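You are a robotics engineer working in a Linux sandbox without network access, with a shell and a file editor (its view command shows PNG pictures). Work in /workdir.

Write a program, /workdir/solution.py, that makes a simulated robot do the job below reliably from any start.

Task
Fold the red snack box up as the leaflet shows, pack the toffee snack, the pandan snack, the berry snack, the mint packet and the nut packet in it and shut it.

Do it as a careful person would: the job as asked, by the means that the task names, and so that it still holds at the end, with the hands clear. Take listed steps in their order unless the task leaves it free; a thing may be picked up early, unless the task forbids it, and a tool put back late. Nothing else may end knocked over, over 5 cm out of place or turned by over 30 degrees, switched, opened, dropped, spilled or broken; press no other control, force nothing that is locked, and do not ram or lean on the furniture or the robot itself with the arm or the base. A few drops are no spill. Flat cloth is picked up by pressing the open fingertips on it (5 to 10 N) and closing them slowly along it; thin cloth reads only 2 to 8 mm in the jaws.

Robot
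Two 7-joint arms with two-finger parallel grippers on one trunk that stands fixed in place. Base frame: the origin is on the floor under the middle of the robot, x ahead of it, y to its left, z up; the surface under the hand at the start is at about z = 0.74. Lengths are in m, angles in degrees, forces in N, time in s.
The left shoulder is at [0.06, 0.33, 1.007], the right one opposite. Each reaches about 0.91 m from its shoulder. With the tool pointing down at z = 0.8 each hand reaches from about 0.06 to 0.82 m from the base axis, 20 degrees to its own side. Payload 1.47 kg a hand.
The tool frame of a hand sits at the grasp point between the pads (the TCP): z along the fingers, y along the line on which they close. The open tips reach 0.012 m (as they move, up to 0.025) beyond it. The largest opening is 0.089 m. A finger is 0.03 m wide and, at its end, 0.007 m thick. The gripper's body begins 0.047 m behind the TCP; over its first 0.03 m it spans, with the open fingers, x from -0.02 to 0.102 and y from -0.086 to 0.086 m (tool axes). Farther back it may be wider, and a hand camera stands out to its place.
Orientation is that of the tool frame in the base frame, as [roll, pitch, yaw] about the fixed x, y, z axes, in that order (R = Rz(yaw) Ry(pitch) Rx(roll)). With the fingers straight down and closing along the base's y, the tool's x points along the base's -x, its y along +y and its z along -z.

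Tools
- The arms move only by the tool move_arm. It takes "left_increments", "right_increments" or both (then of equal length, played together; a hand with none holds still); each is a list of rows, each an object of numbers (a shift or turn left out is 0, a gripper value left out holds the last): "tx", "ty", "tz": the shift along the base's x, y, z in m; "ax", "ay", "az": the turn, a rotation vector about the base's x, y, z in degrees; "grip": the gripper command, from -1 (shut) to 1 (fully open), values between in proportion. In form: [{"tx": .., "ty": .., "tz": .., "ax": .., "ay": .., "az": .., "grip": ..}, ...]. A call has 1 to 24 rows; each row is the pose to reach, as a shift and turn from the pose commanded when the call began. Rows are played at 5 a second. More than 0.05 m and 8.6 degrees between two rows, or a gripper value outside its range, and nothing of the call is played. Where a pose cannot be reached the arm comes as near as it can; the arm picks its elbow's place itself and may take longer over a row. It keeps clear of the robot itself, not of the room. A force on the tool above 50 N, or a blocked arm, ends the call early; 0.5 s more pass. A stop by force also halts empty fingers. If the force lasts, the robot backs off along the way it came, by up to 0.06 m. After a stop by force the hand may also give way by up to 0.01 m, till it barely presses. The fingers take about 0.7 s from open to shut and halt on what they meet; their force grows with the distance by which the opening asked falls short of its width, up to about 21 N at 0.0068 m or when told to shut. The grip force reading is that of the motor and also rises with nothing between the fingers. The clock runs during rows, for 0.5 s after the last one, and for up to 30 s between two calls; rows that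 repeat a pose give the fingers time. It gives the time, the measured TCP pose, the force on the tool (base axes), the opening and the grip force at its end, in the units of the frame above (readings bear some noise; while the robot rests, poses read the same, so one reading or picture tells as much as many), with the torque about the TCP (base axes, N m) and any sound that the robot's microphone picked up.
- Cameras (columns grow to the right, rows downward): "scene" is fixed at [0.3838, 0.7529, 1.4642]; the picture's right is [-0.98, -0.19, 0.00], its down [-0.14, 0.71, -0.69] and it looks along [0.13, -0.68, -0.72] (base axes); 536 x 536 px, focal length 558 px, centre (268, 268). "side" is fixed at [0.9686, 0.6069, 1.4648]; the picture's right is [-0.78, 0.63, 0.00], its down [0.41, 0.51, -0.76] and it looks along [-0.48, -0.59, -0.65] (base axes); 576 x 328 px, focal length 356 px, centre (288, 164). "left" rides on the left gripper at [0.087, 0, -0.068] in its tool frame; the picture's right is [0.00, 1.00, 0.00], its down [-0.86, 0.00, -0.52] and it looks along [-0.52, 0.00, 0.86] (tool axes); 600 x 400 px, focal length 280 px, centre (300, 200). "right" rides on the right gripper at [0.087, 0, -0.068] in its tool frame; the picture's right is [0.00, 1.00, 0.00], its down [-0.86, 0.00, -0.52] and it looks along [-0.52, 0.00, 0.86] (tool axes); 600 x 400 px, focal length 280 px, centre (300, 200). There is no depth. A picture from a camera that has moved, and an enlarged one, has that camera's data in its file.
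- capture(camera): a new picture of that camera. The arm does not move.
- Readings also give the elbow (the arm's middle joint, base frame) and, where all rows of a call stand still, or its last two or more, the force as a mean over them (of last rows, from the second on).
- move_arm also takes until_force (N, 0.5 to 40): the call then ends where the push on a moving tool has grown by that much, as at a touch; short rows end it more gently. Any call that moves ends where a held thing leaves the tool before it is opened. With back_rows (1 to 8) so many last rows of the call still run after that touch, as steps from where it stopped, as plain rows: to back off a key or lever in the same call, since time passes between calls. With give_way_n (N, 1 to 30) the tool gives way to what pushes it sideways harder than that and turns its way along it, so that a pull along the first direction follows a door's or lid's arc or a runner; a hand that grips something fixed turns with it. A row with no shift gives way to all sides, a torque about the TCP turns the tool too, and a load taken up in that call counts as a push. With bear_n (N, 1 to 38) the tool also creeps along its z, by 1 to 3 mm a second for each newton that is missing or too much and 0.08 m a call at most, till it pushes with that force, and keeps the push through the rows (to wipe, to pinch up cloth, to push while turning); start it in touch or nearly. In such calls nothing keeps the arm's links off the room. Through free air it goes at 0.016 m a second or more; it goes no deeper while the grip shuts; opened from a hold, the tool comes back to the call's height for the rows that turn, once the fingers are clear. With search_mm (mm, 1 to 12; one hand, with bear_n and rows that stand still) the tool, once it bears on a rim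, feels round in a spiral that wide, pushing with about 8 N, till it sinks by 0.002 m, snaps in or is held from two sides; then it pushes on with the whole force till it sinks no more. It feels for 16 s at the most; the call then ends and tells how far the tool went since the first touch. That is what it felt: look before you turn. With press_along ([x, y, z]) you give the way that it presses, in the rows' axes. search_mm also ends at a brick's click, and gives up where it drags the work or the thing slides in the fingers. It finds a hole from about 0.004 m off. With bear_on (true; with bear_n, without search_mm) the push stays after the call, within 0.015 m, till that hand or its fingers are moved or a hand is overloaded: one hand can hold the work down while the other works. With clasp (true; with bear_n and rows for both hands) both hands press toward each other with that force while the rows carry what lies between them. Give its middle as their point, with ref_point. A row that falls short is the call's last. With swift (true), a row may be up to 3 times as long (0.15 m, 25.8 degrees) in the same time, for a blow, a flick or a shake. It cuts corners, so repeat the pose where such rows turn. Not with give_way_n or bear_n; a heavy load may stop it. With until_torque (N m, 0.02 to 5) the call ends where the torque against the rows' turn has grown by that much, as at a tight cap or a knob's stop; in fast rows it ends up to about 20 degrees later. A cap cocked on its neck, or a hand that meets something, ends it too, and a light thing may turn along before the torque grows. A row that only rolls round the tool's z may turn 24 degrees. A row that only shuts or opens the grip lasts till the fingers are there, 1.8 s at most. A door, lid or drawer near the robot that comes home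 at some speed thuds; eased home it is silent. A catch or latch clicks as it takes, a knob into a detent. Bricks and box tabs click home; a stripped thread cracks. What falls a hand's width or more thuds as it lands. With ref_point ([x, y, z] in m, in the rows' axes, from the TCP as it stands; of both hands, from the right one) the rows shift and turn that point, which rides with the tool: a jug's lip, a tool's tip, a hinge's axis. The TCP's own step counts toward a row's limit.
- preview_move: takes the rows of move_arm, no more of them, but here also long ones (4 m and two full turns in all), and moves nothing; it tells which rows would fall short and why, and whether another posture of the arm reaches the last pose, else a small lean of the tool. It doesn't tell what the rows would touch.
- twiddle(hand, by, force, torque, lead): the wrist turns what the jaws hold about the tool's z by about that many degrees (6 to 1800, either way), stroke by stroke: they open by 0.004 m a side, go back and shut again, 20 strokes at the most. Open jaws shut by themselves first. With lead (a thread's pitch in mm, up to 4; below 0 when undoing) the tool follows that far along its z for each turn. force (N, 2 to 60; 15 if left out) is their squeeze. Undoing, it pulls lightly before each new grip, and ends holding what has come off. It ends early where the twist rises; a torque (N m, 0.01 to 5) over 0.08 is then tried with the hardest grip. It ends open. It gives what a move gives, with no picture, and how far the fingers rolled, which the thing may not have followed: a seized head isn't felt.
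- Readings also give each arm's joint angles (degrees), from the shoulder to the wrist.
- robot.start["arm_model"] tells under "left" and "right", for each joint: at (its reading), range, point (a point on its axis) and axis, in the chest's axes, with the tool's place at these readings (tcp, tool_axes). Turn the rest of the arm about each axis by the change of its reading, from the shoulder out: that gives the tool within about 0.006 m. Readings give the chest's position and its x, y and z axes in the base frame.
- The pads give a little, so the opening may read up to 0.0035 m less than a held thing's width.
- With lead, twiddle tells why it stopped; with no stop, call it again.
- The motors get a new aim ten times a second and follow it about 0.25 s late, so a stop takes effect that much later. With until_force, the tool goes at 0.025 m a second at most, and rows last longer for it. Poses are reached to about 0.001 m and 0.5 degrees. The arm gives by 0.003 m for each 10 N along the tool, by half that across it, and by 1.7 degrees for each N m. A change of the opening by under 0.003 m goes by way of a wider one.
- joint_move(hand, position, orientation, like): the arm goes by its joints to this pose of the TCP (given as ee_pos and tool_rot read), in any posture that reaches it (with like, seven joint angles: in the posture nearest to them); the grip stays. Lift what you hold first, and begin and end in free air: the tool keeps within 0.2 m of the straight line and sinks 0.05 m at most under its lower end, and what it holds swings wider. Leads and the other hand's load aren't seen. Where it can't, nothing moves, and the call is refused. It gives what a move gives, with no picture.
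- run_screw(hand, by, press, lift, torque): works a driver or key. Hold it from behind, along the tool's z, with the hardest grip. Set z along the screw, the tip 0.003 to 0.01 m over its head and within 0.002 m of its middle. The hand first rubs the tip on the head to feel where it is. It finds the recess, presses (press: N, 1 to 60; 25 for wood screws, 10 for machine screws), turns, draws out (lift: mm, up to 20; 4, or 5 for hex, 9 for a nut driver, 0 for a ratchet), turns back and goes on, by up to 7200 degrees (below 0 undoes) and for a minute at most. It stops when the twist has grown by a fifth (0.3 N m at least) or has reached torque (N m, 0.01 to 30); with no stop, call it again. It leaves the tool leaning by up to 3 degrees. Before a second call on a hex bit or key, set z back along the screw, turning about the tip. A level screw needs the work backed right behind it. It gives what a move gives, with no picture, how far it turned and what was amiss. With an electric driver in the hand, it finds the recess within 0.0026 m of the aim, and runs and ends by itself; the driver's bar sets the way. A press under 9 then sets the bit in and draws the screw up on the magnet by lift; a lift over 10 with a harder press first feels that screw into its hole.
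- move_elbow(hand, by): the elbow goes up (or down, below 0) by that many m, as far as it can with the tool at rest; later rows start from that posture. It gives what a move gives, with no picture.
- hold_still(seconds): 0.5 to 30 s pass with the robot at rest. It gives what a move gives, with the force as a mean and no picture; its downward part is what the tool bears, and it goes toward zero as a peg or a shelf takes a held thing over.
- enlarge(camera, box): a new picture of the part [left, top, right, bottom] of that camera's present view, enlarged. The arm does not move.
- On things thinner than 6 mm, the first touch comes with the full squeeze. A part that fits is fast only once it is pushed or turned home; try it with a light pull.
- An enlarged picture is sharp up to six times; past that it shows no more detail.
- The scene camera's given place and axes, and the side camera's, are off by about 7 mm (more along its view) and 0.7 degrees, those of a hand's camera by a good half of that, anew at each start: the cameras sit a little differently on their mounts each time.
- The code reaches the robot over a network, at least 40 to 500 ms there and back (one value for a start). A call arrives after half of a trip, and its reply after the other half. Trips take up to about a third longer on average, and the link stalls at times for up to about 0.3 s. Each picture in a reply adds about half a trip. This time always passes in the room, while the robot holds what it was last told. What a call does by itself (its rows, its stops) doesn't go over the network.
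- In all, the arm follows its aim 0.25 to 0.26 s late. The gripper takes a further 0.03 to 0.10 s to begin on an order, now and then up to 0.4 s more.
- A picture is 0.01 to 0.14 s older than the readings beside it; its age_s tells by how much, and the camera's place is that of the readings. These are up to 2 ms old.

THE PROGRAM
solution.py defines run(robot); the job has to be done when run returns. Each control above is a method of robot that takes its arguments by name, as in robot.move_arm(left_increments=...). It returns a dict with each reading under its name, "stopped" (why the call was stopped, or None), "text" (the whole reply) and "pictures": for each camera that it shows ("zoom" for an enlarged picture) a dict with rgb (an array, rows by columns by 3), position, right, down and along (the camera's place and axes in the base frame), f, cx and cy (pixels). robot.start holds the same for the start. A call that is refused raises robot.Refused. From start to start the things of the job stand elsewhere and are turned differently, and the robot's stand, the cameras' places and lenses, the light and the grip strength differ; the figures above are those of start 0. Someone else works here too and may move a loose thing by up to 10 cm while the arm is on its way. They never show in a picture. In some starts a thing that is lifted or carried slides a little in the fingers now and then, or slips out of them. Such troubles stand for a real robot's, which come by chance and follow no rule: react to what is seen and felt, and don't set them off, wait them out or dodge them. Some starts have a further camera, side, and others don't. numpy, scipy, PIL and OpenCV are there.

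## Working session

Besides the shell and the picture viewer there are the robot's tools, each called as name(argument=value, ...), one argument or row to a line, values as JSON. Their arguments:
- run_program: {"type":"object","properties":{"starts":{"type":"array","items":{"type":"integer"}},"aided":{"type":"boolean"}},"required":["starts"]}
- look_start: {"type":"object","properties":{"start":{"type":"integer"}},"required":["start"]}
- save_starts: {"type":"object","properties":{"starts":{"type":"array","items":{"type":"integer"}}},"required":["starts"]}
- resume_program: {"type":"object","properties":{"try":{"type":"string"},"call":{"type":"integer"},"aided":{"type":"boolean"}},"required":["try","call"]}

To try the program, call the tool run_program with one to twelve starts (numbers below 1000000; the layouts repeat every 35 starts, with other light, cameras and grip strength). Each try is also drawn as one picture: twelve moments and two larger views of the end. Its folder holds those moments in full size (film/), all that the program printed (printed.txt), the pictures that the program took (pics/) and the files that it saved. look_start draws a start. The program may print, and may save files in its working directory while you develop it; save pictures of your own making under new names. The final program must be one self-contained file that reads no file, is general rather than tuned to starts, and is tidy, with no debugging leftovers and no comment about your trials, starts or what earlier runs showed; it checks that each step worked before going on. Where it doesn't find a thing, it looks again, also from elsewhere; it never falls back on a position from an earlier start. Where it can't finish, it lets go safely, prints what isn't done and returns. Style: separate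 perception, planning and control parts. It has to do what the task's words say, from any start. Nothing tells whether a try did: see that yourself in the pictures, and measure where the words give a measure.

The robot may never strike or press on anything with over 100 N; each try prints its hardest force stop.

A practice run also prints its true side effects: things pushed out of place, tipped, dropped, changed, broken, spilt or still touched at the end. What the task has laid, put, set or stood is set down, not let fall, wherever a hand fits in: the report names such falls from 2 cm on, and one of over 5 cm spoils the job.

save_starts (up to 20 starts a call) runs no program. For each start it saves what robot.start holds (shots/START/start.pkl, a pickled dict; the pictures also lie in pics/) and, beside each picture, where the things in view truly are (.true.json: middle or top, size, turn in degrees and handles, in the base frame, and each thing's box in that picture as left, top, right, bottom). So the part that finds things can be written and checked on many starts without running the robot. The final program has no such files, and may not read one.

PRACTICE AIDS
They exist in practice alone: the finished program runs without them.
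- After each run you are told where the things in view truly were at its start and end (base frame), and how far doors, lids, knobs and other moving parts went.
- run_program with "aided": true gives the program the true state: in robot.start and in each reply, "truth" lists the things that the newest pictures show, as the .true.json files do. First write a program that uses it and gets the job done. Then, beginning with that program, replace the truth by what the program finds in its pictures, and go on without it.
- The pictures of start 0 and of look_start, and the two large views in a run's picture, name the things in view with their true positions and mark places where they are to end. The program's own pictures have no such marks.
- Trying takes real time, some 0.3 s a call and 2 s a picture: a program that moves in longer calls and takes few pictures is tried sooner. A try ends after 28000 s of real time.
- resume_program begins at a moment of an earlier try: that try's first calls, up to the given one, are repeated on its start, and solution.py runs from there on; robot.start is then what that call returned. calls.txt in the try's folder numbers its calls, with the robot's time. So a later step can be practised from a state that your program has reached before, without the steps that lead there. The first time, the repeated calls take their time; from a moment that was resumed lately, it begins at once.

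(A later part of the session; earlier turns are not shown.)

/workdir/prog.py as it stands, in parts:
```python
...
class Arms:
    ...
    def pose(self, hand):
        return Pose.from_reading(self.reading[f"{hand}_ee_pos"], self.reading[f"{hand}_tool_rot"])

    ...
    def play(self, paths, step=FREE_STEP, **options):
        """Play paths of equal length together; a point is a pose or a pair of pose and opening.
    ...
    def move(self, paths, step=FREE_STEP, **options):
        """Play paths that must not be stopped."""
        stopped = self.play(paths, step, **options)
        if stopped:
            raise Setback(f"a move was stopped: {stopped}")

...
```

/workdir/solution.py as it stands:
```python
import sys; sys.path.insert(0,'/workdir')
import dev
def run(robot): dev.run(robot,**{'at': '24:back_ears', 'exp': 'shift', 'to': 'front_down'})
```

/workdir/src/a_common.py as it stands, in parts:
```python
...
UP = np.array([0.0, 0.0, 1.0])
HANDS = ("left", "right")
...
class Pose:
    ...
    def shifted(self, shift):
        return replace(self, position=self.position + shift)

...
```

```bash
cd /workdir; ls; wc -l src/*.py
```

```text
__pycache__
build.py
dev.py
exps.py
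lay.py
lib.py
ortho.py
pics
prog.py
runs
sheet.py
shots
solution.py
src
start0
t.py
tr.py
  231 src/a_common.py
  128 src/c_planning.py
  161 src/d_control.py
  162 src/e_job.py
  682 total
```

```bash
cd /workdir; cat src/a_common.py src/c_planning.py
```

```text
"""Fold the red snack box as the leaflet shows, pack the five snacks and shut it.

Parts: geometry (the box, the hands), perception (pictures to poses), planning
(poses to paths), control (paths to robot calls) and the job that ties them together.
Lengths are in metres, angles in degrees and forces in newtons.
"""
import math
import re
from dataclasses import dataclass, field, replace

import cv2
import numpy as np
from scipy import ndimage, optimize
from scipy.spatial.transform import Rotation

# ----------------------------------------------------------------------------
# Geometry
# ----------------------------------------------------------------------------

MM = 0.001
UP = np.array([0.0, 0.0, 1.0])
HANDS = ("left", "right")
SIDE = {"left": 1, "right": -1}
SHOULDER = {"left": np.array([0.06, 0.33, 1.007]), "right": np.array([0.06, -0.33, 1.007])}
WRIST_BEHIND_TCP = 0.247
FULL_OPENING = 0.089
FINGER_HALF_WIDTH = 0.015
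FINGER_THICKNESS = 0.0065
FINGER_RIB = 0.0065
CARD = 0.003


class Setback(Exception):
    """A step did not turn out as it should."""


def other(hand):
    return "right" if hand == "left" else "left"


def vec(*values):
    return np.array(values, float)


def unit(v):
    v = np.asarray(v, float)
    return v / np.linalg.norm(v)


def sin(angle):
    return math.sin(math.radians(angle))


def cos(angle):
    return math.cos(math.radians(angle))


def wrap(angle, period=360.0):
    return (angle + period / 2) % period - period / 2


def azimuth(v):
    return math.degrees(math.atan2(v[1], v[0]))


def level(angle):
    """The level unit vector with this azimuth."""
    return vec(cos(angle), sin(angle), 0)


def rotation(rotvec):
    return Rotation.from_rotvec(np.asarray(rotvec, float), degrees=True).as_matrix()


def tip_length(opening):
    """How far the fingertips reach beyond the TCP; they swing on parallel links."""
    return math.sqrt(0.055 ** 2 - (opening / 2 - 0.009) ** 2) - 0.030


TIP = vec(0, 0, tip_length(0))


@dataclass(frozen=True)
class Pose:
    """A hand's pose: its TCP, the azimuth of its camera's side, and how its back leans.

    The lean is a level vector whose length is the angle from the vertical.
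    """
    position: np.ndarray
    heading: float
    lean: np.ndarray = field(default_factory=lambda: np.zeros(3))

    @classmethod
    def at(cls, point, heading, lean=(0, 0, 0), part=TIP):
        """The pose that brings a part of the hand (tool axes) to a point."""
        pose = cls(np.zeros(3), heading, np.asarray(lean, float))
        return replace(pose, position=point - pose.axes @ part)

    @classmethod
    def from_reading(cls, position, roll_pitch_yaw):
        axes = Rotation.from_euler("xyz", roll_pitch_yaw, degrees=True).as_matrix()
        back = -axes[:, 2]
        lean = level(azimuth(back)) * math.degrees(math.acos(min(1.0, back[2])))
        upright = rotation(np.cross(lean, UP)) @ axes
        return cls(np.array(position, float), azimuth(upright[:, 0]), lean)

    @property
    def axes(self):
        return rotation(np.cross(UP, self.lean)) @ rotation(UP * self.heading) @ np.diag([1.0, -1.0, -1.0])

    @property
    def wrist(self):
        return self.point(vec(0, 0, -WRIST_BEHIND_TCP))

    def point(self, part=TIP):
        return self.position + self.axes @ part

    def shifted(self, shift):
        return replace(self, position=self.position + shift)

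    def raised_to(self, height):
        """The same pose, with the fingertips at least at this height."""
        return self.shifted(UP * max(0.0, height - self.point()[2]))

    def towards(self, other, share):
        return Pose(self.position + (other.position - self.position) * share,
                    self.heading + (other.heading - self.heading) * share,
                    self.lean + (other.lean - self.lean) * share)


def mirrored(outline):
    return [(-x, y) for x, y in outline]


def symmetric(half):
    return half + mirrored(half[::-1])


@dataclass(frozen=True)
class Panel:
    """A panel of the flat blank, in mm: its outline, a point on its crease and the way out from it."""
    parent: str
    crease: tuple
    out: tuple
    outline: list

    @property
    def length(self):
        return max(np.dot(np.subtract(p, self.crease), self.out) for p in self.outline) * MM


def blank_panels():
    """The blank's panels, each after its parent. x runs away from the robot, y towards the lid."""
    side = [(91.5, -78.3), (144.5, -78.3), (144.5, 78.3), (91.5, 78.3)]
    ear = [(94.5, 78.3), (143, 78.3), (143, 119), (132.5, 138.5), (94.5, 138.5)]
    wing = [(87, 142.5), (103, 149), (113, 160), (131.5, 191), (131.5, 265), (87, 281)]
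    panels = {
        "base": Panel(None, (0, 0), (0, 1), symmetric([(91.5, -81.5), (91.5, 81.5)])),
        "front wall": Panel("base", (0, -81.5), (0, -1), symmetric([(91.5, -134.5), (91.5, -81.5)])),
        "wall top": Panel("front wall", (0, -134.5), (0, -1), symmetric([(91.5, -141.4), (91.5, -134.5)])),
        "inner wall": Panel("wall top", (0, -141.4), (0, -1), symmetric([(87.5, -193), (87.5, -141.4)])),
        "back wall": Panel("base", (0, 81.5), (0, 1), symmetric([(91.5, 81.5), (91.5, 134.6)])),
        "lid": Panel("back wall", (0, 134.6), (0, 1), symmetric([(87, 134.6), (87, 287.5)])),
        "flap": Panel("lid", (0, 287.5), (0, 1), symmetric([(82, 287.5), (71, 333)])),
    }
    for name, s in (("near", -1), ("far", 1)):
        panels[f"{name} side"] = Panel("base", (91.5 * s, 0), (s, 0), [(x * s, y) for x, y in side])
        panels[f"{name} wing"] = Panel("lid", (87 * s, 225), (s, 0), [(x * s, y) for x, y in wing])
        for end, e in (("front", -1), ("back", 1)):
            panels[f"{name} {end} ear"] = Panel(f"{name} side", (118 * s, 78.3 * e), (0, e),
                                                [(x * s, y * e) for x, y in ear])
    return panels


PANELS = blank_panels()


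@dataclass(frozen=True)
class Box:
    """The box: the middle of its base on the table, its turn, and how far each crease is folded.

    Its x axis points away from the robot and its y axis to the lid, which lies on the
    robot's left (lid_side 1) or right (lid_side -1).
    """
    centre: np.ndarray
    yaw: float
    lid_side: int
    folds: dict = field(default_factory=dict)

    def way(self, x, y, z=0.0):
        return level(self.yaw) * x + level(self.yaw + 90) * (y * self.lid_side) + UP * z

    def place(self, x, y, z=0.0):
        """The point with these box coordinates, given in mm."""
        return self.centre + self.way(x, y, z) * MM

    def coordinates(self, point):
        """The box coordinates of a point, in mm."""
        return np.array([(point - self.centre) @ self.way(*axis) for axis in np.eye(3)]) / MM

    def heading(self, x, y):
        return azimuth(self.way(x, y))

    def folded(self, folds):
        return replace(self, folds={**self.folds, **folds})

    @property
    def lid_hand(self):
        return "left" if self.lid_side > 0 else "right"

    @property
    def front_hand(self):
        return "right" if self.lid_side > 0 else "left"


@dataclass(frozen=True)
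class Snack:
    """A snack: its size (length, width, height), the middle of its underside and its length's azimuth."""
    name: str
    size: tuple
    centre: np.ndarray = None
    yaw: float = 0.0


SNACKS = (
    Snack("toffee snack", (0.100, 0.038, 0.018)),
    Snack("pandan snack", (0.100, 0.038, 0.018)),
    Snack("berry snack", (0.100, 0.038, 0.018)),
    Snack("mint packet", (0.055, 0.040, 0.018)),
    Snack("nut packet", (0.055, 0.040, 0.020)),
)
# ----------------------------------------------------------------------------
# Planning
# ----------------------------------------------------------------------------

CLEAR_HEIGHT = 0.085


def reach(hand, pose):
    return np.linalg.norm(pose.wrist - SHOULDER[hand])


def routes_apart(starts, goals, height):
    """Routes for both hands: up, out to their own sides, round to the new attitude, in and down."""
    middle = np.mean([goal.position[1] for goal in goals.values()])
    routes = {}
    for hand, side in SIDE.items():
        start, goal = starts[hand].raised_to(height), goals[hand].raised_to(height)
        out = lambda pose: pose.shifted(vec(0, side * max(0.0, 0.16 - side * (pose.position[1] - middle)), 0))
        routes[hand] = [start, out(start), out(goal), goal, goals[hand]]
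    return routes


def holding_pose(box, hand, x, y, lean, opening):
    """Spread fingertips on the card at box coordinates; the hand faces and leans to its own side."""
    way = box.way(0, 1 if hand == box.lid_hand else -1)
    corner = vec(FINGER_HALF_WIDTH if lean else 0, 0, tip_length(opening))
    return Pose.at(box.place(x, y, 3), azimuth(way), way * lean, corner)


def blank_in_place(box, goal):
    miss = box.centre - goal.centre
    return abs(miss[0]) < 0.008 and abs(miss[1]) < 0.025 and abs(box.yaw - goal.yaw) < 2.0


def dragging_strokes(box, goal):
    """For each hand, a stroke that draws its end of the blank towards the goal.

    The card follows by about three quarters, so the stroke starts off the middle and goes too far.
    """
    spots = {box.lid_hand: 200, box.front_hand: -105}
    shifts = {hand: goal.place(0, y) - box.place(0, y) for hand, y in spots.items()}
    longest = max(np.linalg.norm(shift) for shift in shifts.values())
    scale = min(1.3 + 0.005 / longest, 1 + 0.035 / longest, 0.16 / longest)
    strokes = {}
    for hand, y in spots.items():
        heading = box.heading(0, y)
        start = box.place(0, y, 3) - shifts[hand] * scale * 0.12
        strokes[hand] = [Pose.at(start, heading), Pose.at(start + shifts[hand] * scale, heading)]
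    return strokes


@dataclass(frozen=True)
class Crease:
    """A level crease, and the shut fingers that work its panel in the upright plane across it."""
    origin: np.ndarray
    out: np.ndarray
    length: float
    heading: float
    corner: np.ndarray
    rib: float

    @classmethod
    def of(cls, box, name, along=0.0, length=None, heading=None):
        """The crease of a panel, so many mm along it; a longer length takes the panels beyond it along.

        The fingers push with their narrow side, or with their back if a heading along the crease is given.
        """
        panel = PANELS[name]
        origin = box.place(*np.add(panel.crease, np.abs(panel.out[::-1]) * along))
        length = length or panel.length
        out = box.way(*panel.out)
        if heading is None:
            return cls(origin, out, length, azimuth(out), TIP - vec(FINGER_HALF_WIDTH, 0, 0), 0.0)
        back = vec(0, FINGER_THICKNESS * out @ level(heading + 90), 0)
        return cls(origin, out, length, heading, TIP + back, FINGER_RIB)

    def finger(self, out, up, lean=0.0):
        return Pose.at(self.origin + self.out * out + UP * up, self.heading, self.out * lean, self.corner)

    def coordinates(self, pose):
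        offset = pose.point(self.corner) - self.origin
        return offset @ self.out, offset[2]

    @staticmethod
    def underside(angle, radius):
        return radius * cos(angle) + CARD / 2 * sin(angle), radius * sin(angle) + CARD / 2 * (1 - cos(angle))

    def on_face(self, angle, radius, lean=0.0):
        """The fingertip's corner on the outer face of the panel, folded by an angle."""
        return self.finger(*self.underside(angle, radius), lean)


def steps(first, last, step):
    """Evenly spaced values after the first, up to the last."""
    return np.linspace(first, last, max(1, math.ceil(abs(last - first) / step)) + 1)[1:]


def scooping_path(crease, radius, lean):
    """From below the edge of a panel that overhangs the table, till the fingertip bears on its face."""
    path = []
    for angle in [0, *steps(0, 90 - lean, 6)]:
        depth = np.interp(angle, [0, 90 - lean], [0.028, crease.length - radius])
        out, up = crease.underside(angle, crease.length)
        path.append(crease.finger(out - depth * sin(lean) + crease.rib * cos(lean),
                                  up - depth * cos(lean) - crease.rib * sin(lean), lean))
    return path


def prising_path(crease, start, end_angle):
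    """Up the arc of a panel's edge, slowly at first, from where the finger has met that edge."""
    path, travelled = [start] * 5, 0.0
    while travelled < crease.length * math.radians(end_angle):
        travelled += min(0.002 + 0.08 * travelled, 0.008)
        angle = math.degrees(travelled / crease.length)
        path.append(start.shifted(crease.length * (UP * sin(angle) - crease.out * (1 - cos(angle)))))
    return path


def ear_path(box, s, e, angles):
    """Poses of an upright finger on a circle about an ear's crease; 0 is in line with the side."""
    return [Pose.at(box.place(s * (93 - 45 * sin(a)), e * (78.3 + 45 * cos(a)), 10), box.heading(0, e))
            for a in angles]


def straddling_pose(box, y, z, lean, opening):
    """The inner fingertip's pad at box coordinates, the outer finger beyond the front wall."""
    pad = vec(0, -box.lid_side * opening / 2, tip_length(opening))
    return Pose.at(box.place(0, y, z), box.heading(1, 0), box.way(0, -1) * lean, pad), opening
```

```bash
cd /workdir; cat src/d_control.py src/e_job.py
```

```text
# ----------------------------------------------------------------------------
# Control
# ----------------------------------------------------------------------------

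ROWS_PER_CALL = 24
FREE_STEP = 0.045
TURN_STEP = 8.0


class Arms:
    """Plays paths of poses on the two arms and keeps their latest readings."""

    def __init__(self, robot):
        self.robot = robot
        self.reading = robot.start
        self.aim = {}
        self.carrying = False
        for hand in HANDS:
            self.sync(hand)

    def pose(self, hand):
        return Pose.from_reading(self.reading[f"{hand}_ee_pos"], self.reading[f"{hand}_tool_rot"])

    def force(self, hand):
        return np.array(self.reading[f"{hand}_wrist_force"])

    def opening(self, hand):
        return self.reading[f"{hand}_grip_width"]

    def sync(self, hand):
        """Take the measured pose as the aim, counting the heading as the wrist has wound it."""
        pose = self.pose(hand)
        wound = azimuth(pose.wrist - SHOULDER[hand]) + SIDE[hand] * self.reading[f"{hand}_joint angles"][6]
        self.aim[hand] = replace(pose, heading=wound + wrap(pose.heading - wound))

    def play(self, paths, step=FREE_STEP, **options):
        """Play paths of equal length together; a point is a pose or a pair of pose and opening.

        Gives the reason for an early stop, or None.
        """
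        rows = self._interpolate(paths, step)
        while any(rows.values()):
            batch = {hand: path[:ROWS_PER_CALL] for hand, path in rows.items()}
            increments = {f"{hand}_increments": [self._row(self.aim[hand], *point) for point in path]
                          for hand, path in batch.items()}
            self.reading = self.robot.move_arm(**increments, **options)
            stopped = self.reading["stopped"]
            for hand, path in batch.items():
                self.aim[hand] = path[-1][0]
                if stopped:
                    self.sync(hand)
            played = ROWS_PER_CALL
            if stopped:
                if self.carrying or "held thing left" not in stopped:
                    return stopped
                # Open fingers that come off the card are taken for a lost hold.
                played = int(re.search(r"row (\d+)", stopped).group(1)) - 1
            rows = {hand: path[played:] for hand, path in rows.items()}
            if stopped:
                rows = self._interpolate(rows, step)
        return None

    def move(self, paths, step=FREE_STEP, **options):
        """Play paths that must not be stopped."""
        stopped = self.play(paths, step, **options)
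        if stopped:
            raise Setback(f"a move was stopped: {stopped}")

    def glide(self, paths, step=FREE_STEP, within=0.004):
        """Play paths that end in free air, and make sure that their ends are reached."""
        self.move(paths, step)
        for _ in range(3):
            goals = {hand: self.aim[hand] for hand in paths if self._off_aim(hand, within)}
            if not goals:
                return
            for hand in goals:
                self.sync(hand)
            self.move({hand: [goal] for hand, goal in goals.items()}, step)
        for hand in paths:
            if np.linalg.norm(self.pose(hand).position - self.aim[hand].position) > within + 0.004:
                self.sync(hand)
                raise Setback(f"the {hand} hand does not reach its place")

    def travel(self, goals, height, openings=None, within=0.004):
        """Go up to a height, across and down to the goals."""
        openings = openings or {}
        self.glide({hand: [self.aim[hand].raised_to(height), (goal.raised_to(height), openings.get(hand)), goal]
                    for hand, goal in goals.items()}, within=within)

    def regroup(self, goals, height, openings):
        """Take both hands to new goals; they turn only while they are well apart."""
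        routes = routes_apart(self.aim, goals, height)
        self.glide({hand: [route[0], *((pose, openings.get(hand)) for pose in route[1:])]
                    for hand, route in routes.items()})

    def nudge(self, hand, shift, step=FREE_STEP, **options):
        return self.play({hand: [self.aim[hand].shifted(shift)]}, step, **options)

    def stay(self, hand, rows, opening=None, **options):
        return self.play({hand: [(self.aim[hand], opening)] * rows}, **options)

    def wait(self, seconds):
        self.reading = self.robot.hold_still(seconds=seconds)

    def press(self, hand, force):
        """Bear down on what is just below the fingertips, and keep the push."""
        way = self._pressing_way(hand)
        self.stay(hand, 5, bear_n=force, bear_on=True, press_along=way.tolist())
        if self.force(hand)[2] < 0.6 * force:
            raise Setback(f"the {hand} hand finds nothing to press on")

    def unpress(self, hand, rise=0.03, step=0.01):
        """Take the push off the way it came, and lift the hand."""
        eased = self.aim[hand].shifted(-self._pressing_way(hand) * 0.012)
        self.move({hand: [eased, eased.shifted(UP * rise)]}, step)
        self.sync(hand)

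    def _pressing_way(self, hand):
        """Down and a little to the shoulder, since a pressing arm gives outwards."""
        return unit(0.3 * level(azimuth(SHOULDER[hand] - self.aim[hand].position)) - UP)

    def _off_aim(self, hand, within):
        pose, aim = self.pose(hand), self.aim[hand]
        return (np.linalg.norm(pose.position - aim.position) > within
                or np.linalg.norm(self._turn(pose, aim)) > 1.0)

    def _interpolate(self, paths, step):
        rows = {hand: [] for hand in paths}
        last = {hand: self.aim[hand] for hand in paths}
        for points in zip(*paths.values()):
            legs, count = {}, 1
            for hand, point in zip(paths, points):
                pose, opening = point if isinstance(point, tuple) else (point, None)
                pose = self._unwound(hand, pose, last[hand])
                turn = abs(pose.heading - last[hand].heading) + np.linalg.norm(pose.lean - last[hand].lean)
                distance = np.linalg.norm(pose.position - last[hand].position)
                count = max(count, math.ceil(distance / step - 1e-6), math.ceil(turn / TURN_STEP))
                legs[hand] = pose, opening
            for hand, (pose, opening) in legs.items():
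                rows[hand] += [(last[hand].towards(pose, (i + 1) / count), opening) for i in range(count)]
                last[hand] = pose
        return rows

    @staticmethod
    def _unwound(hand, pose, before):
        """Count the heading so that the camera never swings past the shoulder, where the wrist's range ends."""
        if abs(wrap(pose.heading - before.heading)) < 1e-6:
            return replace(pose, heading=before.heading)
        outward = azimuth(pose.wrist - SHOULDER[hand])
        return replace(pose, heading=outward + wrap(pose.heading - outward))

    @staticmethod
    def _turn(start, end):
        return Rotation.from_matrix(end.axes @ start.axes.T).as_rotvec(degrees=True)

    def _row(self, start, pose, opening):
        values = [*(pose.position - start.position), *self._turn(start, pose)]
        row = dict(zip(("tx", "ty", "tz", "ax", "ay", "az"), map(float, values)))
        if opening is not None:
            row["grip"] = float(np.clip(2 * opening / FULL_OPENING - 1, -1, 1))
        return row
# ----------------------------------------------------------------------------
# The job
# ----------------------------------------------------------------------------

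class Job:
    def __init__(self, robot, eyes):
        self.arms = Arms(robot)
        self.eyes = eyes
        self.box = None

    def height(self, above):
        return self.table + above

    def look(self, *hands):
        self.box = self.eyes.find_box(self.box, hands)

    # -- snacks --

    def grasp_pose(self, hand, snack):
        outward = azimuth(snack.centre - SHOULDER[hand])
        heading = outward + wrap(snack.yaw - outward, 180)
        return Pose.at(snack.centre + UP * 0.003, heading, part=vec(0, 0, tip_length(snack.size[1])))

    def move_snack(self, hand, snack, goal, height=0.04):
        arms = self.arms
        grasp = self.grasp_pose(hand, snack)
        arms.travel({hand: grasp.shifted(UP * 0.02)}, self.height(max(height, CLEAR_HEIGHT)), {hand: 0.056})
        arms.glide({hand: [grasp]}, within=0.002)
        arms.stay(hand, 1, opening=0.028)
        put = self.grasp_pose(hand, goal)
        arms.travel({hand: put.shifted(UP * 0.002)}, self.height(height))
        arms.stay(hand, 1, opening=0.048)
        arms.glide({hand: [arms.aim[hand].raised_to(self.height(max(height, CLEAR_HEIGHT)))]})

    def clear(self):
        self.look()
        for snack, x, y in ((SNACKS[0], 0.66, -0.36),(SNACKS[1], 0.5, -0.43)):
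            found = self.eyes.find_snack(snack)
            self.move_snack("right", found, replace(found, centre=vec(x, y, self.table), yaw=90))

    # -- the blank --

    def slide_blank(self):
        """Drag the blank to the table's edge, stroke by stroke, since the fingertips slip on the card."""
        arms = self.arms
        self.look()
        goal = replace(self.box, centre=vec(self.edge + 0.06, -0.08 * self.box.lid_side, self.table), yaw=0.0)
        for _ in range(8):
            if blank_in_place(self.box, goal):
                return
            strokes = dragging_strokes(self.box, goal)
            arms.travel({hand: path[0].shifted(UP * 0.003) for hand, path in strokes.items()},
                        self.height(0.05), dict.fromkeys(HANDS, 0.0))
            arms.move({hand: [path[0]] * 4 + path for hand, path in strokes.items()}, 0.007, bear_n=18)
            arms.move({hand: [arms.aim[hand].shifted(UP * 0.06)] for hand in HANDS}, 0.02)
            for hand in HANDS:
                arms.sync(hand)
            self.look()
        raise Setback("the blank does not slide into place")

    def hold(self, holder, x, y, lean, opening, force, ready):
        """Press the card down with one hand, with the other waiting at a pose."""
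        worker = other(holder)
        pose = holding_pose(self.box, holder, x, y, lean, opening)
        self.arms.regroup({holder: pose.shifted(UP * 0.003), worker: ready}, self.height(CLEAR_HEIGHT),
                          {holder: opening, worker: 0.0})
        self.arms.press(holder, force)
        self.look(worker)

    def scoop(self, hand, crease, radius, lean=20):
        """Raise a panel that overhangs the table's edge."""
        path = scooping_path(crease, radius, lean)
        self.arms.glide({hand: [path[0].shifted(crease.out * 0.014 + UP * 0.05), path[0].shifted(crease.out * 0.014)]},
                        within=0.002)
        self.arms.move({hand: path}, 0.008)

    def prise(self, hand, crease, radius, force, end_angle=50):
        """Raise a panel that lies on the table by the friction of a finger pushed against its edge."""
        arms = self.arms
        arms.glide({hand: [crease.finger(crease.length + 0.007, 0.02, -1), crease.finger(crease.length + 0.007, 0.003, -1)]},
                   within=0.002)
        arms.sync(hand)
        start = crease.finger(crease.length - 0.0035, -0.002, -1)
        arms.move({hand: [crease.finger(crease.length + 0.007, -0.002, -1), start]}, 0.0012)
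        arms.move({hand: prising_path(crease, start, end_angle)}, bear_n=force, press_along=(-crease.out).tolist())
        arms.sync(hand)
        arms.move({hand: [crease.on_face(80, radius)]}, 0.008)
        arms.sync(hand)

    def overfold(self, hand, crease, radius, first, last, leans):
        """Bend a panel past the upright, since the card springs back, and let it return."""
        arms = self.arms
        at = lambda angle: crease.on_face(angle, radius, np.interp(angle, [first, last], leans))
        arms.move({hand: [at(angle) for angle in steps(first, last, 6)]})
        arms.wait(4)
        arms.move({hand: [at(angle) for angle in steps(last, 95, 12)] + [crease.finger(0.035, radius, leans[0])]}, 0.015)
        arms.glide({hand: [arms.aim[hand].raised_to(self.height(CLEAR_HEIGHT))]})

    def near_side(self):
        hand, holder = self.box.lid_hand, self.box.front_hand
        crease = lambda: Crease.of(self.box, "near side", heading=self.box.heading(0, 1))
        self.hold(holder, 35, 0, 20, 0.06, 20, crease().finger(0.07, CLEAR_HEIGHT, 20))
        self.scoop(hand, crease(), 0.037)
        self.overfold(hand, crease(), 0.037, 70, 139, (20, 20))
        self.arms.unpress(holder)

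    def far_side(self):
        hand, holder = self.box.front_hand, self.box.lid_hand
        crease = lambda: Crease.of(self.box, "far side")
        self.hold(holder, -12, 0, 20, 0.05, 30, crease().finger(0.06, CLEAR_HEIGHT))
        self.prise(hand, crease(), 0.04, 13)
        self.overfold(hand, crease(), 0.04, 80, 137, (0, 15))
        self.arms.unpress(holder)

    def ears(self, e):
        arms = self.arms
        hand, holder = (self.box.lid_hand, self.box.front_hand)[::e]
        self.hold(holder, 0, -160 * e, 0, FULL_OPENING, 15,
                  ear_path(self.box, -1, e, [-50])[0].raised_to(self.height(CLEAR_HEIGHT)))
        for s in (-1, 1):
            path = ear_path(self.box, s, e, [-55, *steps(-55, 127, 10)])
            arms.travel({hand: path[0]}, self.height(0.08))
            arms.move({hand: path})
            arms.wait(3)
            arms.move({hand: ear_path(self.box, s, e, steps(127, 45, 15))})
            arms.glide({hand: [arms.aim[hand].raised_to(self.height(0.08))]})
        arms.unpress(holder)

    def front_ears(self):
        self.ears(-1)

    def back_ears(self):
        self.ears(1)

    def front_up(self):
        arms = self.arms
        hand, holder = self.box.front_hand, self.box.lid_hand
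        crease = lambda along: Crease.of(self.box, "front wall", along, length=0.1115)
        self.hold(holder, 0, 35, 20, 0.05, 25, crease(-84).finger(0.125, CLEAR_HEIGHT, 20))
        self.scoop(hand, crease(-84), 0.095)
        arms.move({hand: [crease(0).on_face(80, 0.095)]}, 0.015)

    def front_over(self):
        arms, box = self.arms, self.box
        hand, holder = box.front_hand, box.lid_hand
        arms.move({hand: [straddling_pose(box, -95, 95, 0, 0.0), straddling_pose(box, -92, 95, 20, 0.05)]})
        arms.move({hand: [straddling_pose(box, -86 + 42 * sin(a), 56 + 40 * cos(a), 20, 0.05) for a in steps(0, 90, 8)]})

    def front_down(self):
        arms, box = self.arms, self.box
        hand, holder = box.front_hand, box.lid_hand
        for a, lean, opening in ((20, 15, 0.046), (40, 10, 0.039), (60, 5, 0.03), (75, 0, 0.021)):
            arms.move({hand: [straddling_pose(box, -74 + 32 * cos(a), 55 - 34 * sin(a), lean, opening)]}, 0.004)
        arms.move({hand: [straddling_pose(box, -68, 18, 0, 0.02)]})
        arms.stay(hand, 1, opening=0.0)
        arms.wait(1)
        arms.stay(hand, 1, opening=0.03)
        arms.glide({hand: [arms.aim[hand].raised_to(self.height(CLEAR_HEIGHT))]})
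        arms.unpress(holder)
        self.look()

    PHASES = "clear slide_blank near_side far_side front_ears back_ears front_up front_over front_down".split()
```

```bash
cd /workdir; cat build.py dev.py tr.py exps.py
```

```text
import glob,sys
code='\n\n'.join(open(f).read() for f in sorted(glob.glob('/workdir/src/*.py')))
open('/workdir/prog.py','w').write(code)
if sys.argv[1:]==['final']: open('/workdir/solution.py','w').write(code)
else:
    a=dict(x.split('=') for x in sys.argv[1:])
    open('/workdir/solution.py','w').write(f"import sys; sys.path.insert(0,'/workdir')\nimport dev\ndef run(robot): dev.run(robot,**{a!r})\n")
    if 'at' in a:
        import pickle,prog
        r,ph=a['at'].split(':'); d=glob.glob(f'/workdir/runs/{int(r):03d}_*')[0]
        print('resume',d.split('/')[-1],'call',pickle.load(open(f'{d}/state_{ph}.pkl','rb'))['calls'])
import re,sys,pickle,glob,json,traceback,numpy as np,importlib
import prog; importlib.reload(prog)
from prog import *
EDGE={0.32:(0,1,5,6,14,17,21,25,28),0.37:(3,9,10,18,30,32,34),0.418:(2,7,13,15,20,22,23,24,26,27,29,31,33),0.465:(4,8,11,16,19),0.51:(12,)}
AB={'left side':'ls','right side':'rs','left front ear':'lfe','right front ear':'rfe','left back ear':'lbe','right back ear':'rbe','front wall':'F','wall top':'T','inner wall':'I','back wall':'B','lid':'L','left lid wing':'lw','right lid wing':'rw','lid flap':'fl'}
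class Spy:
    def __init__(s,robot):
        s.r=robot; s.start=robot.start; s.Refused=robot.Refused; s.calls=0; s.truth={}; s.job=None; s.shown={}; s.f=open('trace.txt','w'); s.tf=open('truth.jsonl','w'); s.take(robot.start); s.last=robot.start
    def take(s,r):
        for t in r.get('truth') or []: s.truth[t['name'].replace('red snack box ','')]=t
    def log(s,*a): print(*a,file=s.f,flush=True)
    def __getattr__(s,name):
        def call(**kw):
            r=getattr(s.r,name)(**kw); s.calls+=1; s.take(r)
            who='.'.join([f.name for f in traceback.extract_stack() if f.filename.endswith('prog.py') and f.name not in('play','move','run','<lambda>')][-3:])
            line=f'{s.calls} {who}'
            if 'left_ee_pos' in r:
                s.last=r; line+=f" t{r['t']:.0f}"
                for h in HANDS:
                    f=np.array(r[h+'_wrist_force'])
                    if h+'_increments' in kw or np.linalg.norm(f)>2:
                        p=Pose.from_reading(r[h+'_ee_pos'],r[h+'_tool_rot']); w=r[h+'_grip_width']; q=p.point(vec(0,0,tip_length(w)))
                        b=s.job.box
                        if b is not None: q=b.coordinates(q); f=np.array([f@b.way(*a) for a in np.eye(3)])
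                        else: q=q*1000
                        line+=f" {h[0].upper()}({q[0]:.0f},{q[1]:.0f},{q[2]:.1f})"+(f"w{w*1000:.0f}" if w>0.001 else '')+(f"f({f[0]:.1f},{f[1]:.1f},{f[2]:.1f})" if np.linalg.norm(f)>1.5 else '')
                if r['stopped']: line+=' STOP '+r['stopped'][:80]
                for k in r:
                    if 'sound' in k or 'heard' in k: line+=f' {k}={r[k]}'
                for k in('click','thud','crack'):
                    if k in r['text']: line+=' *'+k
            else:
                line+=f' {name} {kw.get("camera")}'; print(json.dumps([s.calls,r.get('truth')]),file=s.tf,flush=True)
            for t in r.get('truth') or []:
                n=t['name'].replace('red snack box ','')
                if 'now' in t and abs(t['now']-s.shown.get(n,0))>1.5: s.shown[n]=t['now']; line+=f" {AB[n]}={t['now']:.0f}"
                if n=='red snack box':
                    v=np.array(t['centre']+[t['yaw']/300,t['tilt']/300])
                    if np.abs(v-s.shown.get(n,0)).max()>0.0015: s.shown[n]=v; line+=f" box{t['centre']}{t['yaw']:.0f}/{t['tilt']}"
            for l in r['text'].split('\n'):
                if 'allow a turn' not in l and not l.startswith('stopped') and not re.match(r'(t|left_[a-z_ ]*|right_[a-z_ ]*|chest[a-z ]*):',l) and l.strip() and 'left_ee_pos' in r: line+=' | '+l[:200]
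            s.log(line); return r
        return call
class TruthEyes:
    def __init__(s,spy): s.spy=spy
    def find_box(s,box,hands):
        for h in hands: s.spy.capture(camera=h)
        s.spy.capture(camera='scene')
        T=s.spy.truth; t=T['red snack box']; side=1 if abs(t['yaw'])<90 else -1
        yaw=wrap(t['yaw'],180); c=vec(*t['centre'][:2],0.74)
        return Box(c,yaw,side)
    def find_snack(s,snack):
        t=s.spy.truth[snack.name]
        return replace(snack,centre=vec(*t['centre'][:2],t['foot_top_z'][0]),yaw=t['yaw']+(90 if 'packet' in snack.name else 0))
def run(robot,at=None,to=None,first=None,layout='3',exp=None):
    spy=Spy(robot); job=Job(spy,TruthEyes(spy)); spy.job=job; ph=list(Job.PHASES)
    job.table=0.74; job.edge=[e for e in EDGE if int(layout) in EDGE[e]][0]
    if at:
        r,p=at.split(':'); st=pickle.load(open(glob.glob(f'/workdir/runs/{int(r):03d}_*')[0]+f'/state_{p}.pkl','rb'))
        job.__dict__.update(st['job']); job.arms.aim=st['aim']; job.arms.reading=st['reading']; spy.calls=st['calls']; spy.truth={**st['truth'],**spy.truth}; spy.shown=st['shown']
        ph=ph[ph.index(first):] if first else ph[ph.index(p)+1:]
    if exp:
        import exps; getattr(exps,exp)(job,spy); ph=ph if to else []
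    for p in ph:
        try: getattr(job,p)()
        except Setback as e: print('SETBACK in',p,e); spy.log('SETBACK',e); break
        rd={k:v for k,v in job.arms.reading.items() if k!='pictures'}
        pickle.dump(dict(job={k:v for k,v in job.__dict__.items() if k not in('arms','eyes')},aim=job.arms.aim,reading=rd,calls=spy.calls,truth=spy.truth,shown=spy.shown),open(f'state_{p}.pkl','wb'))
        if p==to: break
    spy.capture(camera='scene')
import sys,glob,re
d=sorted(glob.glob('/workdir/runs/*_start*'))[-1] if len(sys.argv)<2 or sys.argv[1]=='-' else glob.glob(f'/workdir/runs/{int(sys.argv[1]):03d}_*')[0]
a=int(sys.argv[2]) if len(sys.argv)>2 else 0; b=int(sys.argv[3]) if len(sys.argv)>3 else 9999
prev={}
for l in open(d+'/trace.txt'):
    l=l.rstrip(); m=re.match(r'\d+',l)
    if m and not a<=int(m.group())<=b: continue
    if re.search(r'capture \w+$',l): continue
    def cut(m):
        p=[float(x) for x in m.group(2).split(',')]; q=prev.get(m.group(1)); prev[m.group(1)]=p
        if q and max(abs(x-y) for x,y in zip(p,q))<1.6 and 'f(' in m.group() and abs(float(m.group().split(',')[-1][:-1]))>12: return ''
        return m.group()
    l=re.sub(r' ([LR])\(([^)]*)\)(w\d+)?(f\([^)]*\))?',cut,l)
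    l=re.sub(r'^(\d+) (\S*\.)?(\w+\.\w+)',r'\1 \3',l).replace('stopped in ','').replace('the commanded pose','')
    print(l[:230])
from prog import *
def shift(job,spy):
    job.slide_blank()
```

```bash
cd /workdir; python tr.py 26; python tr.py 22 19 31; ls runs/026_start3 runs/026_start3/film
```

```text
95 travel.glide t201 L(5,195,3.1)f(-1.8,0.7,3.0) R(6,-104,5.6)
96 travel.glide t202 L(6,200,6.1)
97 slide_blank t205 L(-31,201,3.1) R(-32,-102,3.2)f(1.0,-0.8,0.9) STOP row 13 (left hand): the force on the tool passed its limit at 50 N (t box[0.437, -0.08, 0.742]0/0 | stops so far: 1, the hardest at 50 N
20 travel.glide t35 L(-30,197,126.4) R(-31,-200,67.8)
21 travel.glide t39 L(12,207,4.8) R(19,-95,7.4)
22 travel.glide t41 R(19,-98,6.4)
23 slide_blank t47 L(-62,154,2.7)f(4.9,4.6,16.7) R(-92,-146,2.6)f(7.9,3.5,18.8) box[0.504, -0.06, 0.742]4/0
24 slide_blank t48 L(-79,143,2.6)f(5.9,3.9,16.9) R(-118,-156,2.5)f(7.2,3.2,18.4) box[0.487, -0.072, 0.742]2/0
25 slide_blank t50 L(-86,144,52.5) R(-129,-159,51.4) box[0.482, -0.074, 0.742]2/0
27 travel.glide t52 L(3,201,6.4) R(6,-102,7.8)
28 travel.glide t53 R(3,-105,5.5)
29 slide_blank t56 L(-5,193,2.8)f(5.1,5.1,15.7) R(-18,-111,2.6)f(7.3,-0.9,17.5) box[0.471, -0.08, 0.742]0/0
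30 slide_blank t57 L(-13,196,52.4) R(-32,-114,51.8) box[0.466, -0.081, 0.742]0/0
runs/026_start3:
calls.txt
film
film.png
pics
printed.txt
solution.py
trace.txt
truth.jsonl

runs/026_start3/film:
00_196s.png
01_196s.png
02_196s.png
03_199s.png
04_199s.png
05_199s.png
06_199s.png
07_199s.png
08_199s.png
09_205s.png
10_205s.png
11_205s.png
```

View /workdir/start0/pics/000_scene.png

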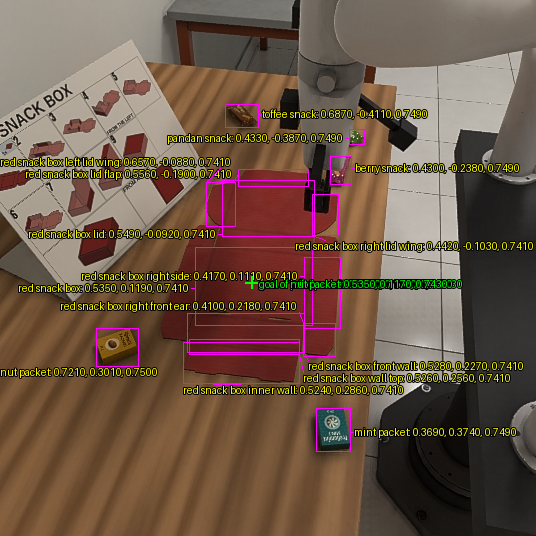

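```bash
cd /workdir; python - <<'E'
import re
p='src/e_job.py'; s=open(p).read()
s=s.replace('''            arms.move({hand: [path[0]] * 4 + path for hand, path in strokes.items()}, 0.007, bear_n=18)
            arms.move({hand: [arms.aim[hand].shifted(UP * 0.06)] for hand in HANDS}, 0.02)
''','''            arms.play({hand: [pose.shifted(-UP * 20 * GIVE) for pose in path] for hand, path in strokes.items()}, 0.007)
            arms.move({hand: [arms.aim[hand].shifted(UP * 0.06)] for hand in HANDS}, 0.02)
''')
open(p,'w').write(s)
p='src/a_common.py'; s=open(p).read()
s=s.replace("CARD = 0.003\n","CARD = 0.003\nGIVE = 0.0003  # how far the arm gives along the tool for each newton\n")
open(p,'w').write(s)
E
python build.py at=24:back_ears exp=shift to=front_down
```

```text
resume 024_start3 call 93
```

resume_program(
  try="024_start3",
  call=93,
  aided=true,
)

```text
start 3: the program ran to its end; ended at 252 s after 31 calls; force stops 0; side effects: snack box inner is still touched; picture: runs/027_start3/film.png
truly, at the start (base frame, m): red snack box middle [0.57, -0.011, 0.741], turned 8.0 degrees; toffee snack middle [0.435, -0.213, 0.749], turned -6.0 degrees; red snack box inside top [0.57, -0.009, 0.743], turned 8.0 degrees; pandan snack middle [0.514, -0.358, 0.749], turned -91.0 degrees; berry snack middle [0.667, -0.256, 0.749], turned 157.0 degrees; mint packet middle [0.499, 0.465, 0.749], turned 154.0 degrees; nut packet middle [0.58, 0.44, 0.75], turned 95.0 degrees; red snack box left front ear middle [0.469, -0.134, 0.741], turned to -0.0 degrees (shut 90.0, open 0.0); red snack box left lid wing middle [0.432, 0.186, 0.741], turned to 0.0 degrees (shut 90.0, open 0.0); red snack box left back ear middle [0.437, 0.079, 0.741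], turned to 0.0 degrees (shut 90.0, open 0.0); red snack box left side middle [0.453, -0.028, 0.741], turned to 0.0 degrees (shut 90.0, open 0.0); red snack box wall top middle [0.59, -0.147, 0.741], turned to -0.0 degrees (shut 90.0, open 0.0); red snack box inner wall middle [0.595, -0.176, 0.741], turned to -0.0 degrees (shut 90.0, open 0.0); red snack box front wall middle [0.586, -0.118, 0.741], turned to -0.0 degrees (shut 90.0, open 0.0); red snack box lid middle [0.539, 0.198, 0.741], turned to 0.0 degrees (shut 90.0, open 0.0); red snack box back wall middle [0.554, 0.097, 0.741], turned to -0.0 degrees (shut 90.0, open 0.0)
truly, at the end (base frame, m): red snack box middle [0.43, -0.061, 0.741], turned -1.0 degrees; toffee snack middle [0.658, -0.36, 0.749], turned -89.0 degrees; red snack box inside top [0.43, -0.059, 0.743], turned -1.0 degrees; pandan snack middle [0.501, -0.43, 0.749], turned -90.0 degrees; berry snack middle [0.667, -0.256, 0.749], turned 157.0 degrees; mint packet middle [0.499, 0.465, 0.749], turned 154.0 degrees; nut packet middle [0.58, 0.44, 0.75], turned 95.0 degrees; red snack box inner wall middle [0.429, -0.14, 0.819], turned to 31.7 degrees (shut 90.0, open 0.0); red snack box wall top middle [0.429, -0.157, 0.796], turned to 26.1 degrees (shut 90.0, open 0.0); red snack box front wall middle [0.429, -0.15, 0.767], turned to 72.9 degrees (shut 90.0, open 0.0); red snack box right front ear middle [0.498, -0.142, 0.774], turned to 84.7 degrees (shut 90.0, open 0.0); red snack box left front ear middle [0.36, -0.141, 0.774], turned to 84.6 degrees (shut 90.0, open 0.0); red snack box right side middle [0.527, -0.062, 0.767], turned to 76.9 degrees (shut 90.0, open 0.0); red snack box left side middle [0.332, -0.06, 0.767], turned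 to 76.5 degrees (shut 90.0, open 0.0); red snack box right back ear middle [0.5, 0.022, 0.774], turned to 81.0 degrees (shut 90.0, open 0.0); red snack box left back ear middle [0.361, 0.022, 0.774], turned to 83.2 degrees (shut 90.0, open 0.0)
truly, parts that move: red snack box left front ear turns from 90 (shut) to 0 (open) degrees: -0 at the start, -0 to 127.7 on the way, 84.6 at the end; red snack box left lid wing turns from 90 (shut) to 0 (open) degrees: 0 at the start, 0 to 0.4 on the way, 0.4 at the end; red snack box left back ear turns from 90 (shut) to 0 (open) degrees: 0 at the start, 0 to 83.6 on the way, 83.2 at the end; red snack box left side turns from 90 (shut) to 0 (open) degrees: 0 at the start, 0 to 77.5 on the way, 76.5 at the end; red snack box wall top turns from 90 (shut) to 0 (open) degrees: -0 at the start, -0.1 to 45.3 on the way, 26.1 at the end; red snack box inner wall turns from 90 (shut) to 0 (open) degrees: -0 at the start, -0 to 55.1 on the way, 31.7 at the end; red snack box front wall turns from 90 (shut) to 0 (open) degrees: -0 at the start, -0.4 to 98.3 on the way, 72.9 at the end; red snack box lid turns from 90 (shut) to 0 (open) degrees: 0 at the start, 0 to 0.1 on the way, 0 at the end
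```

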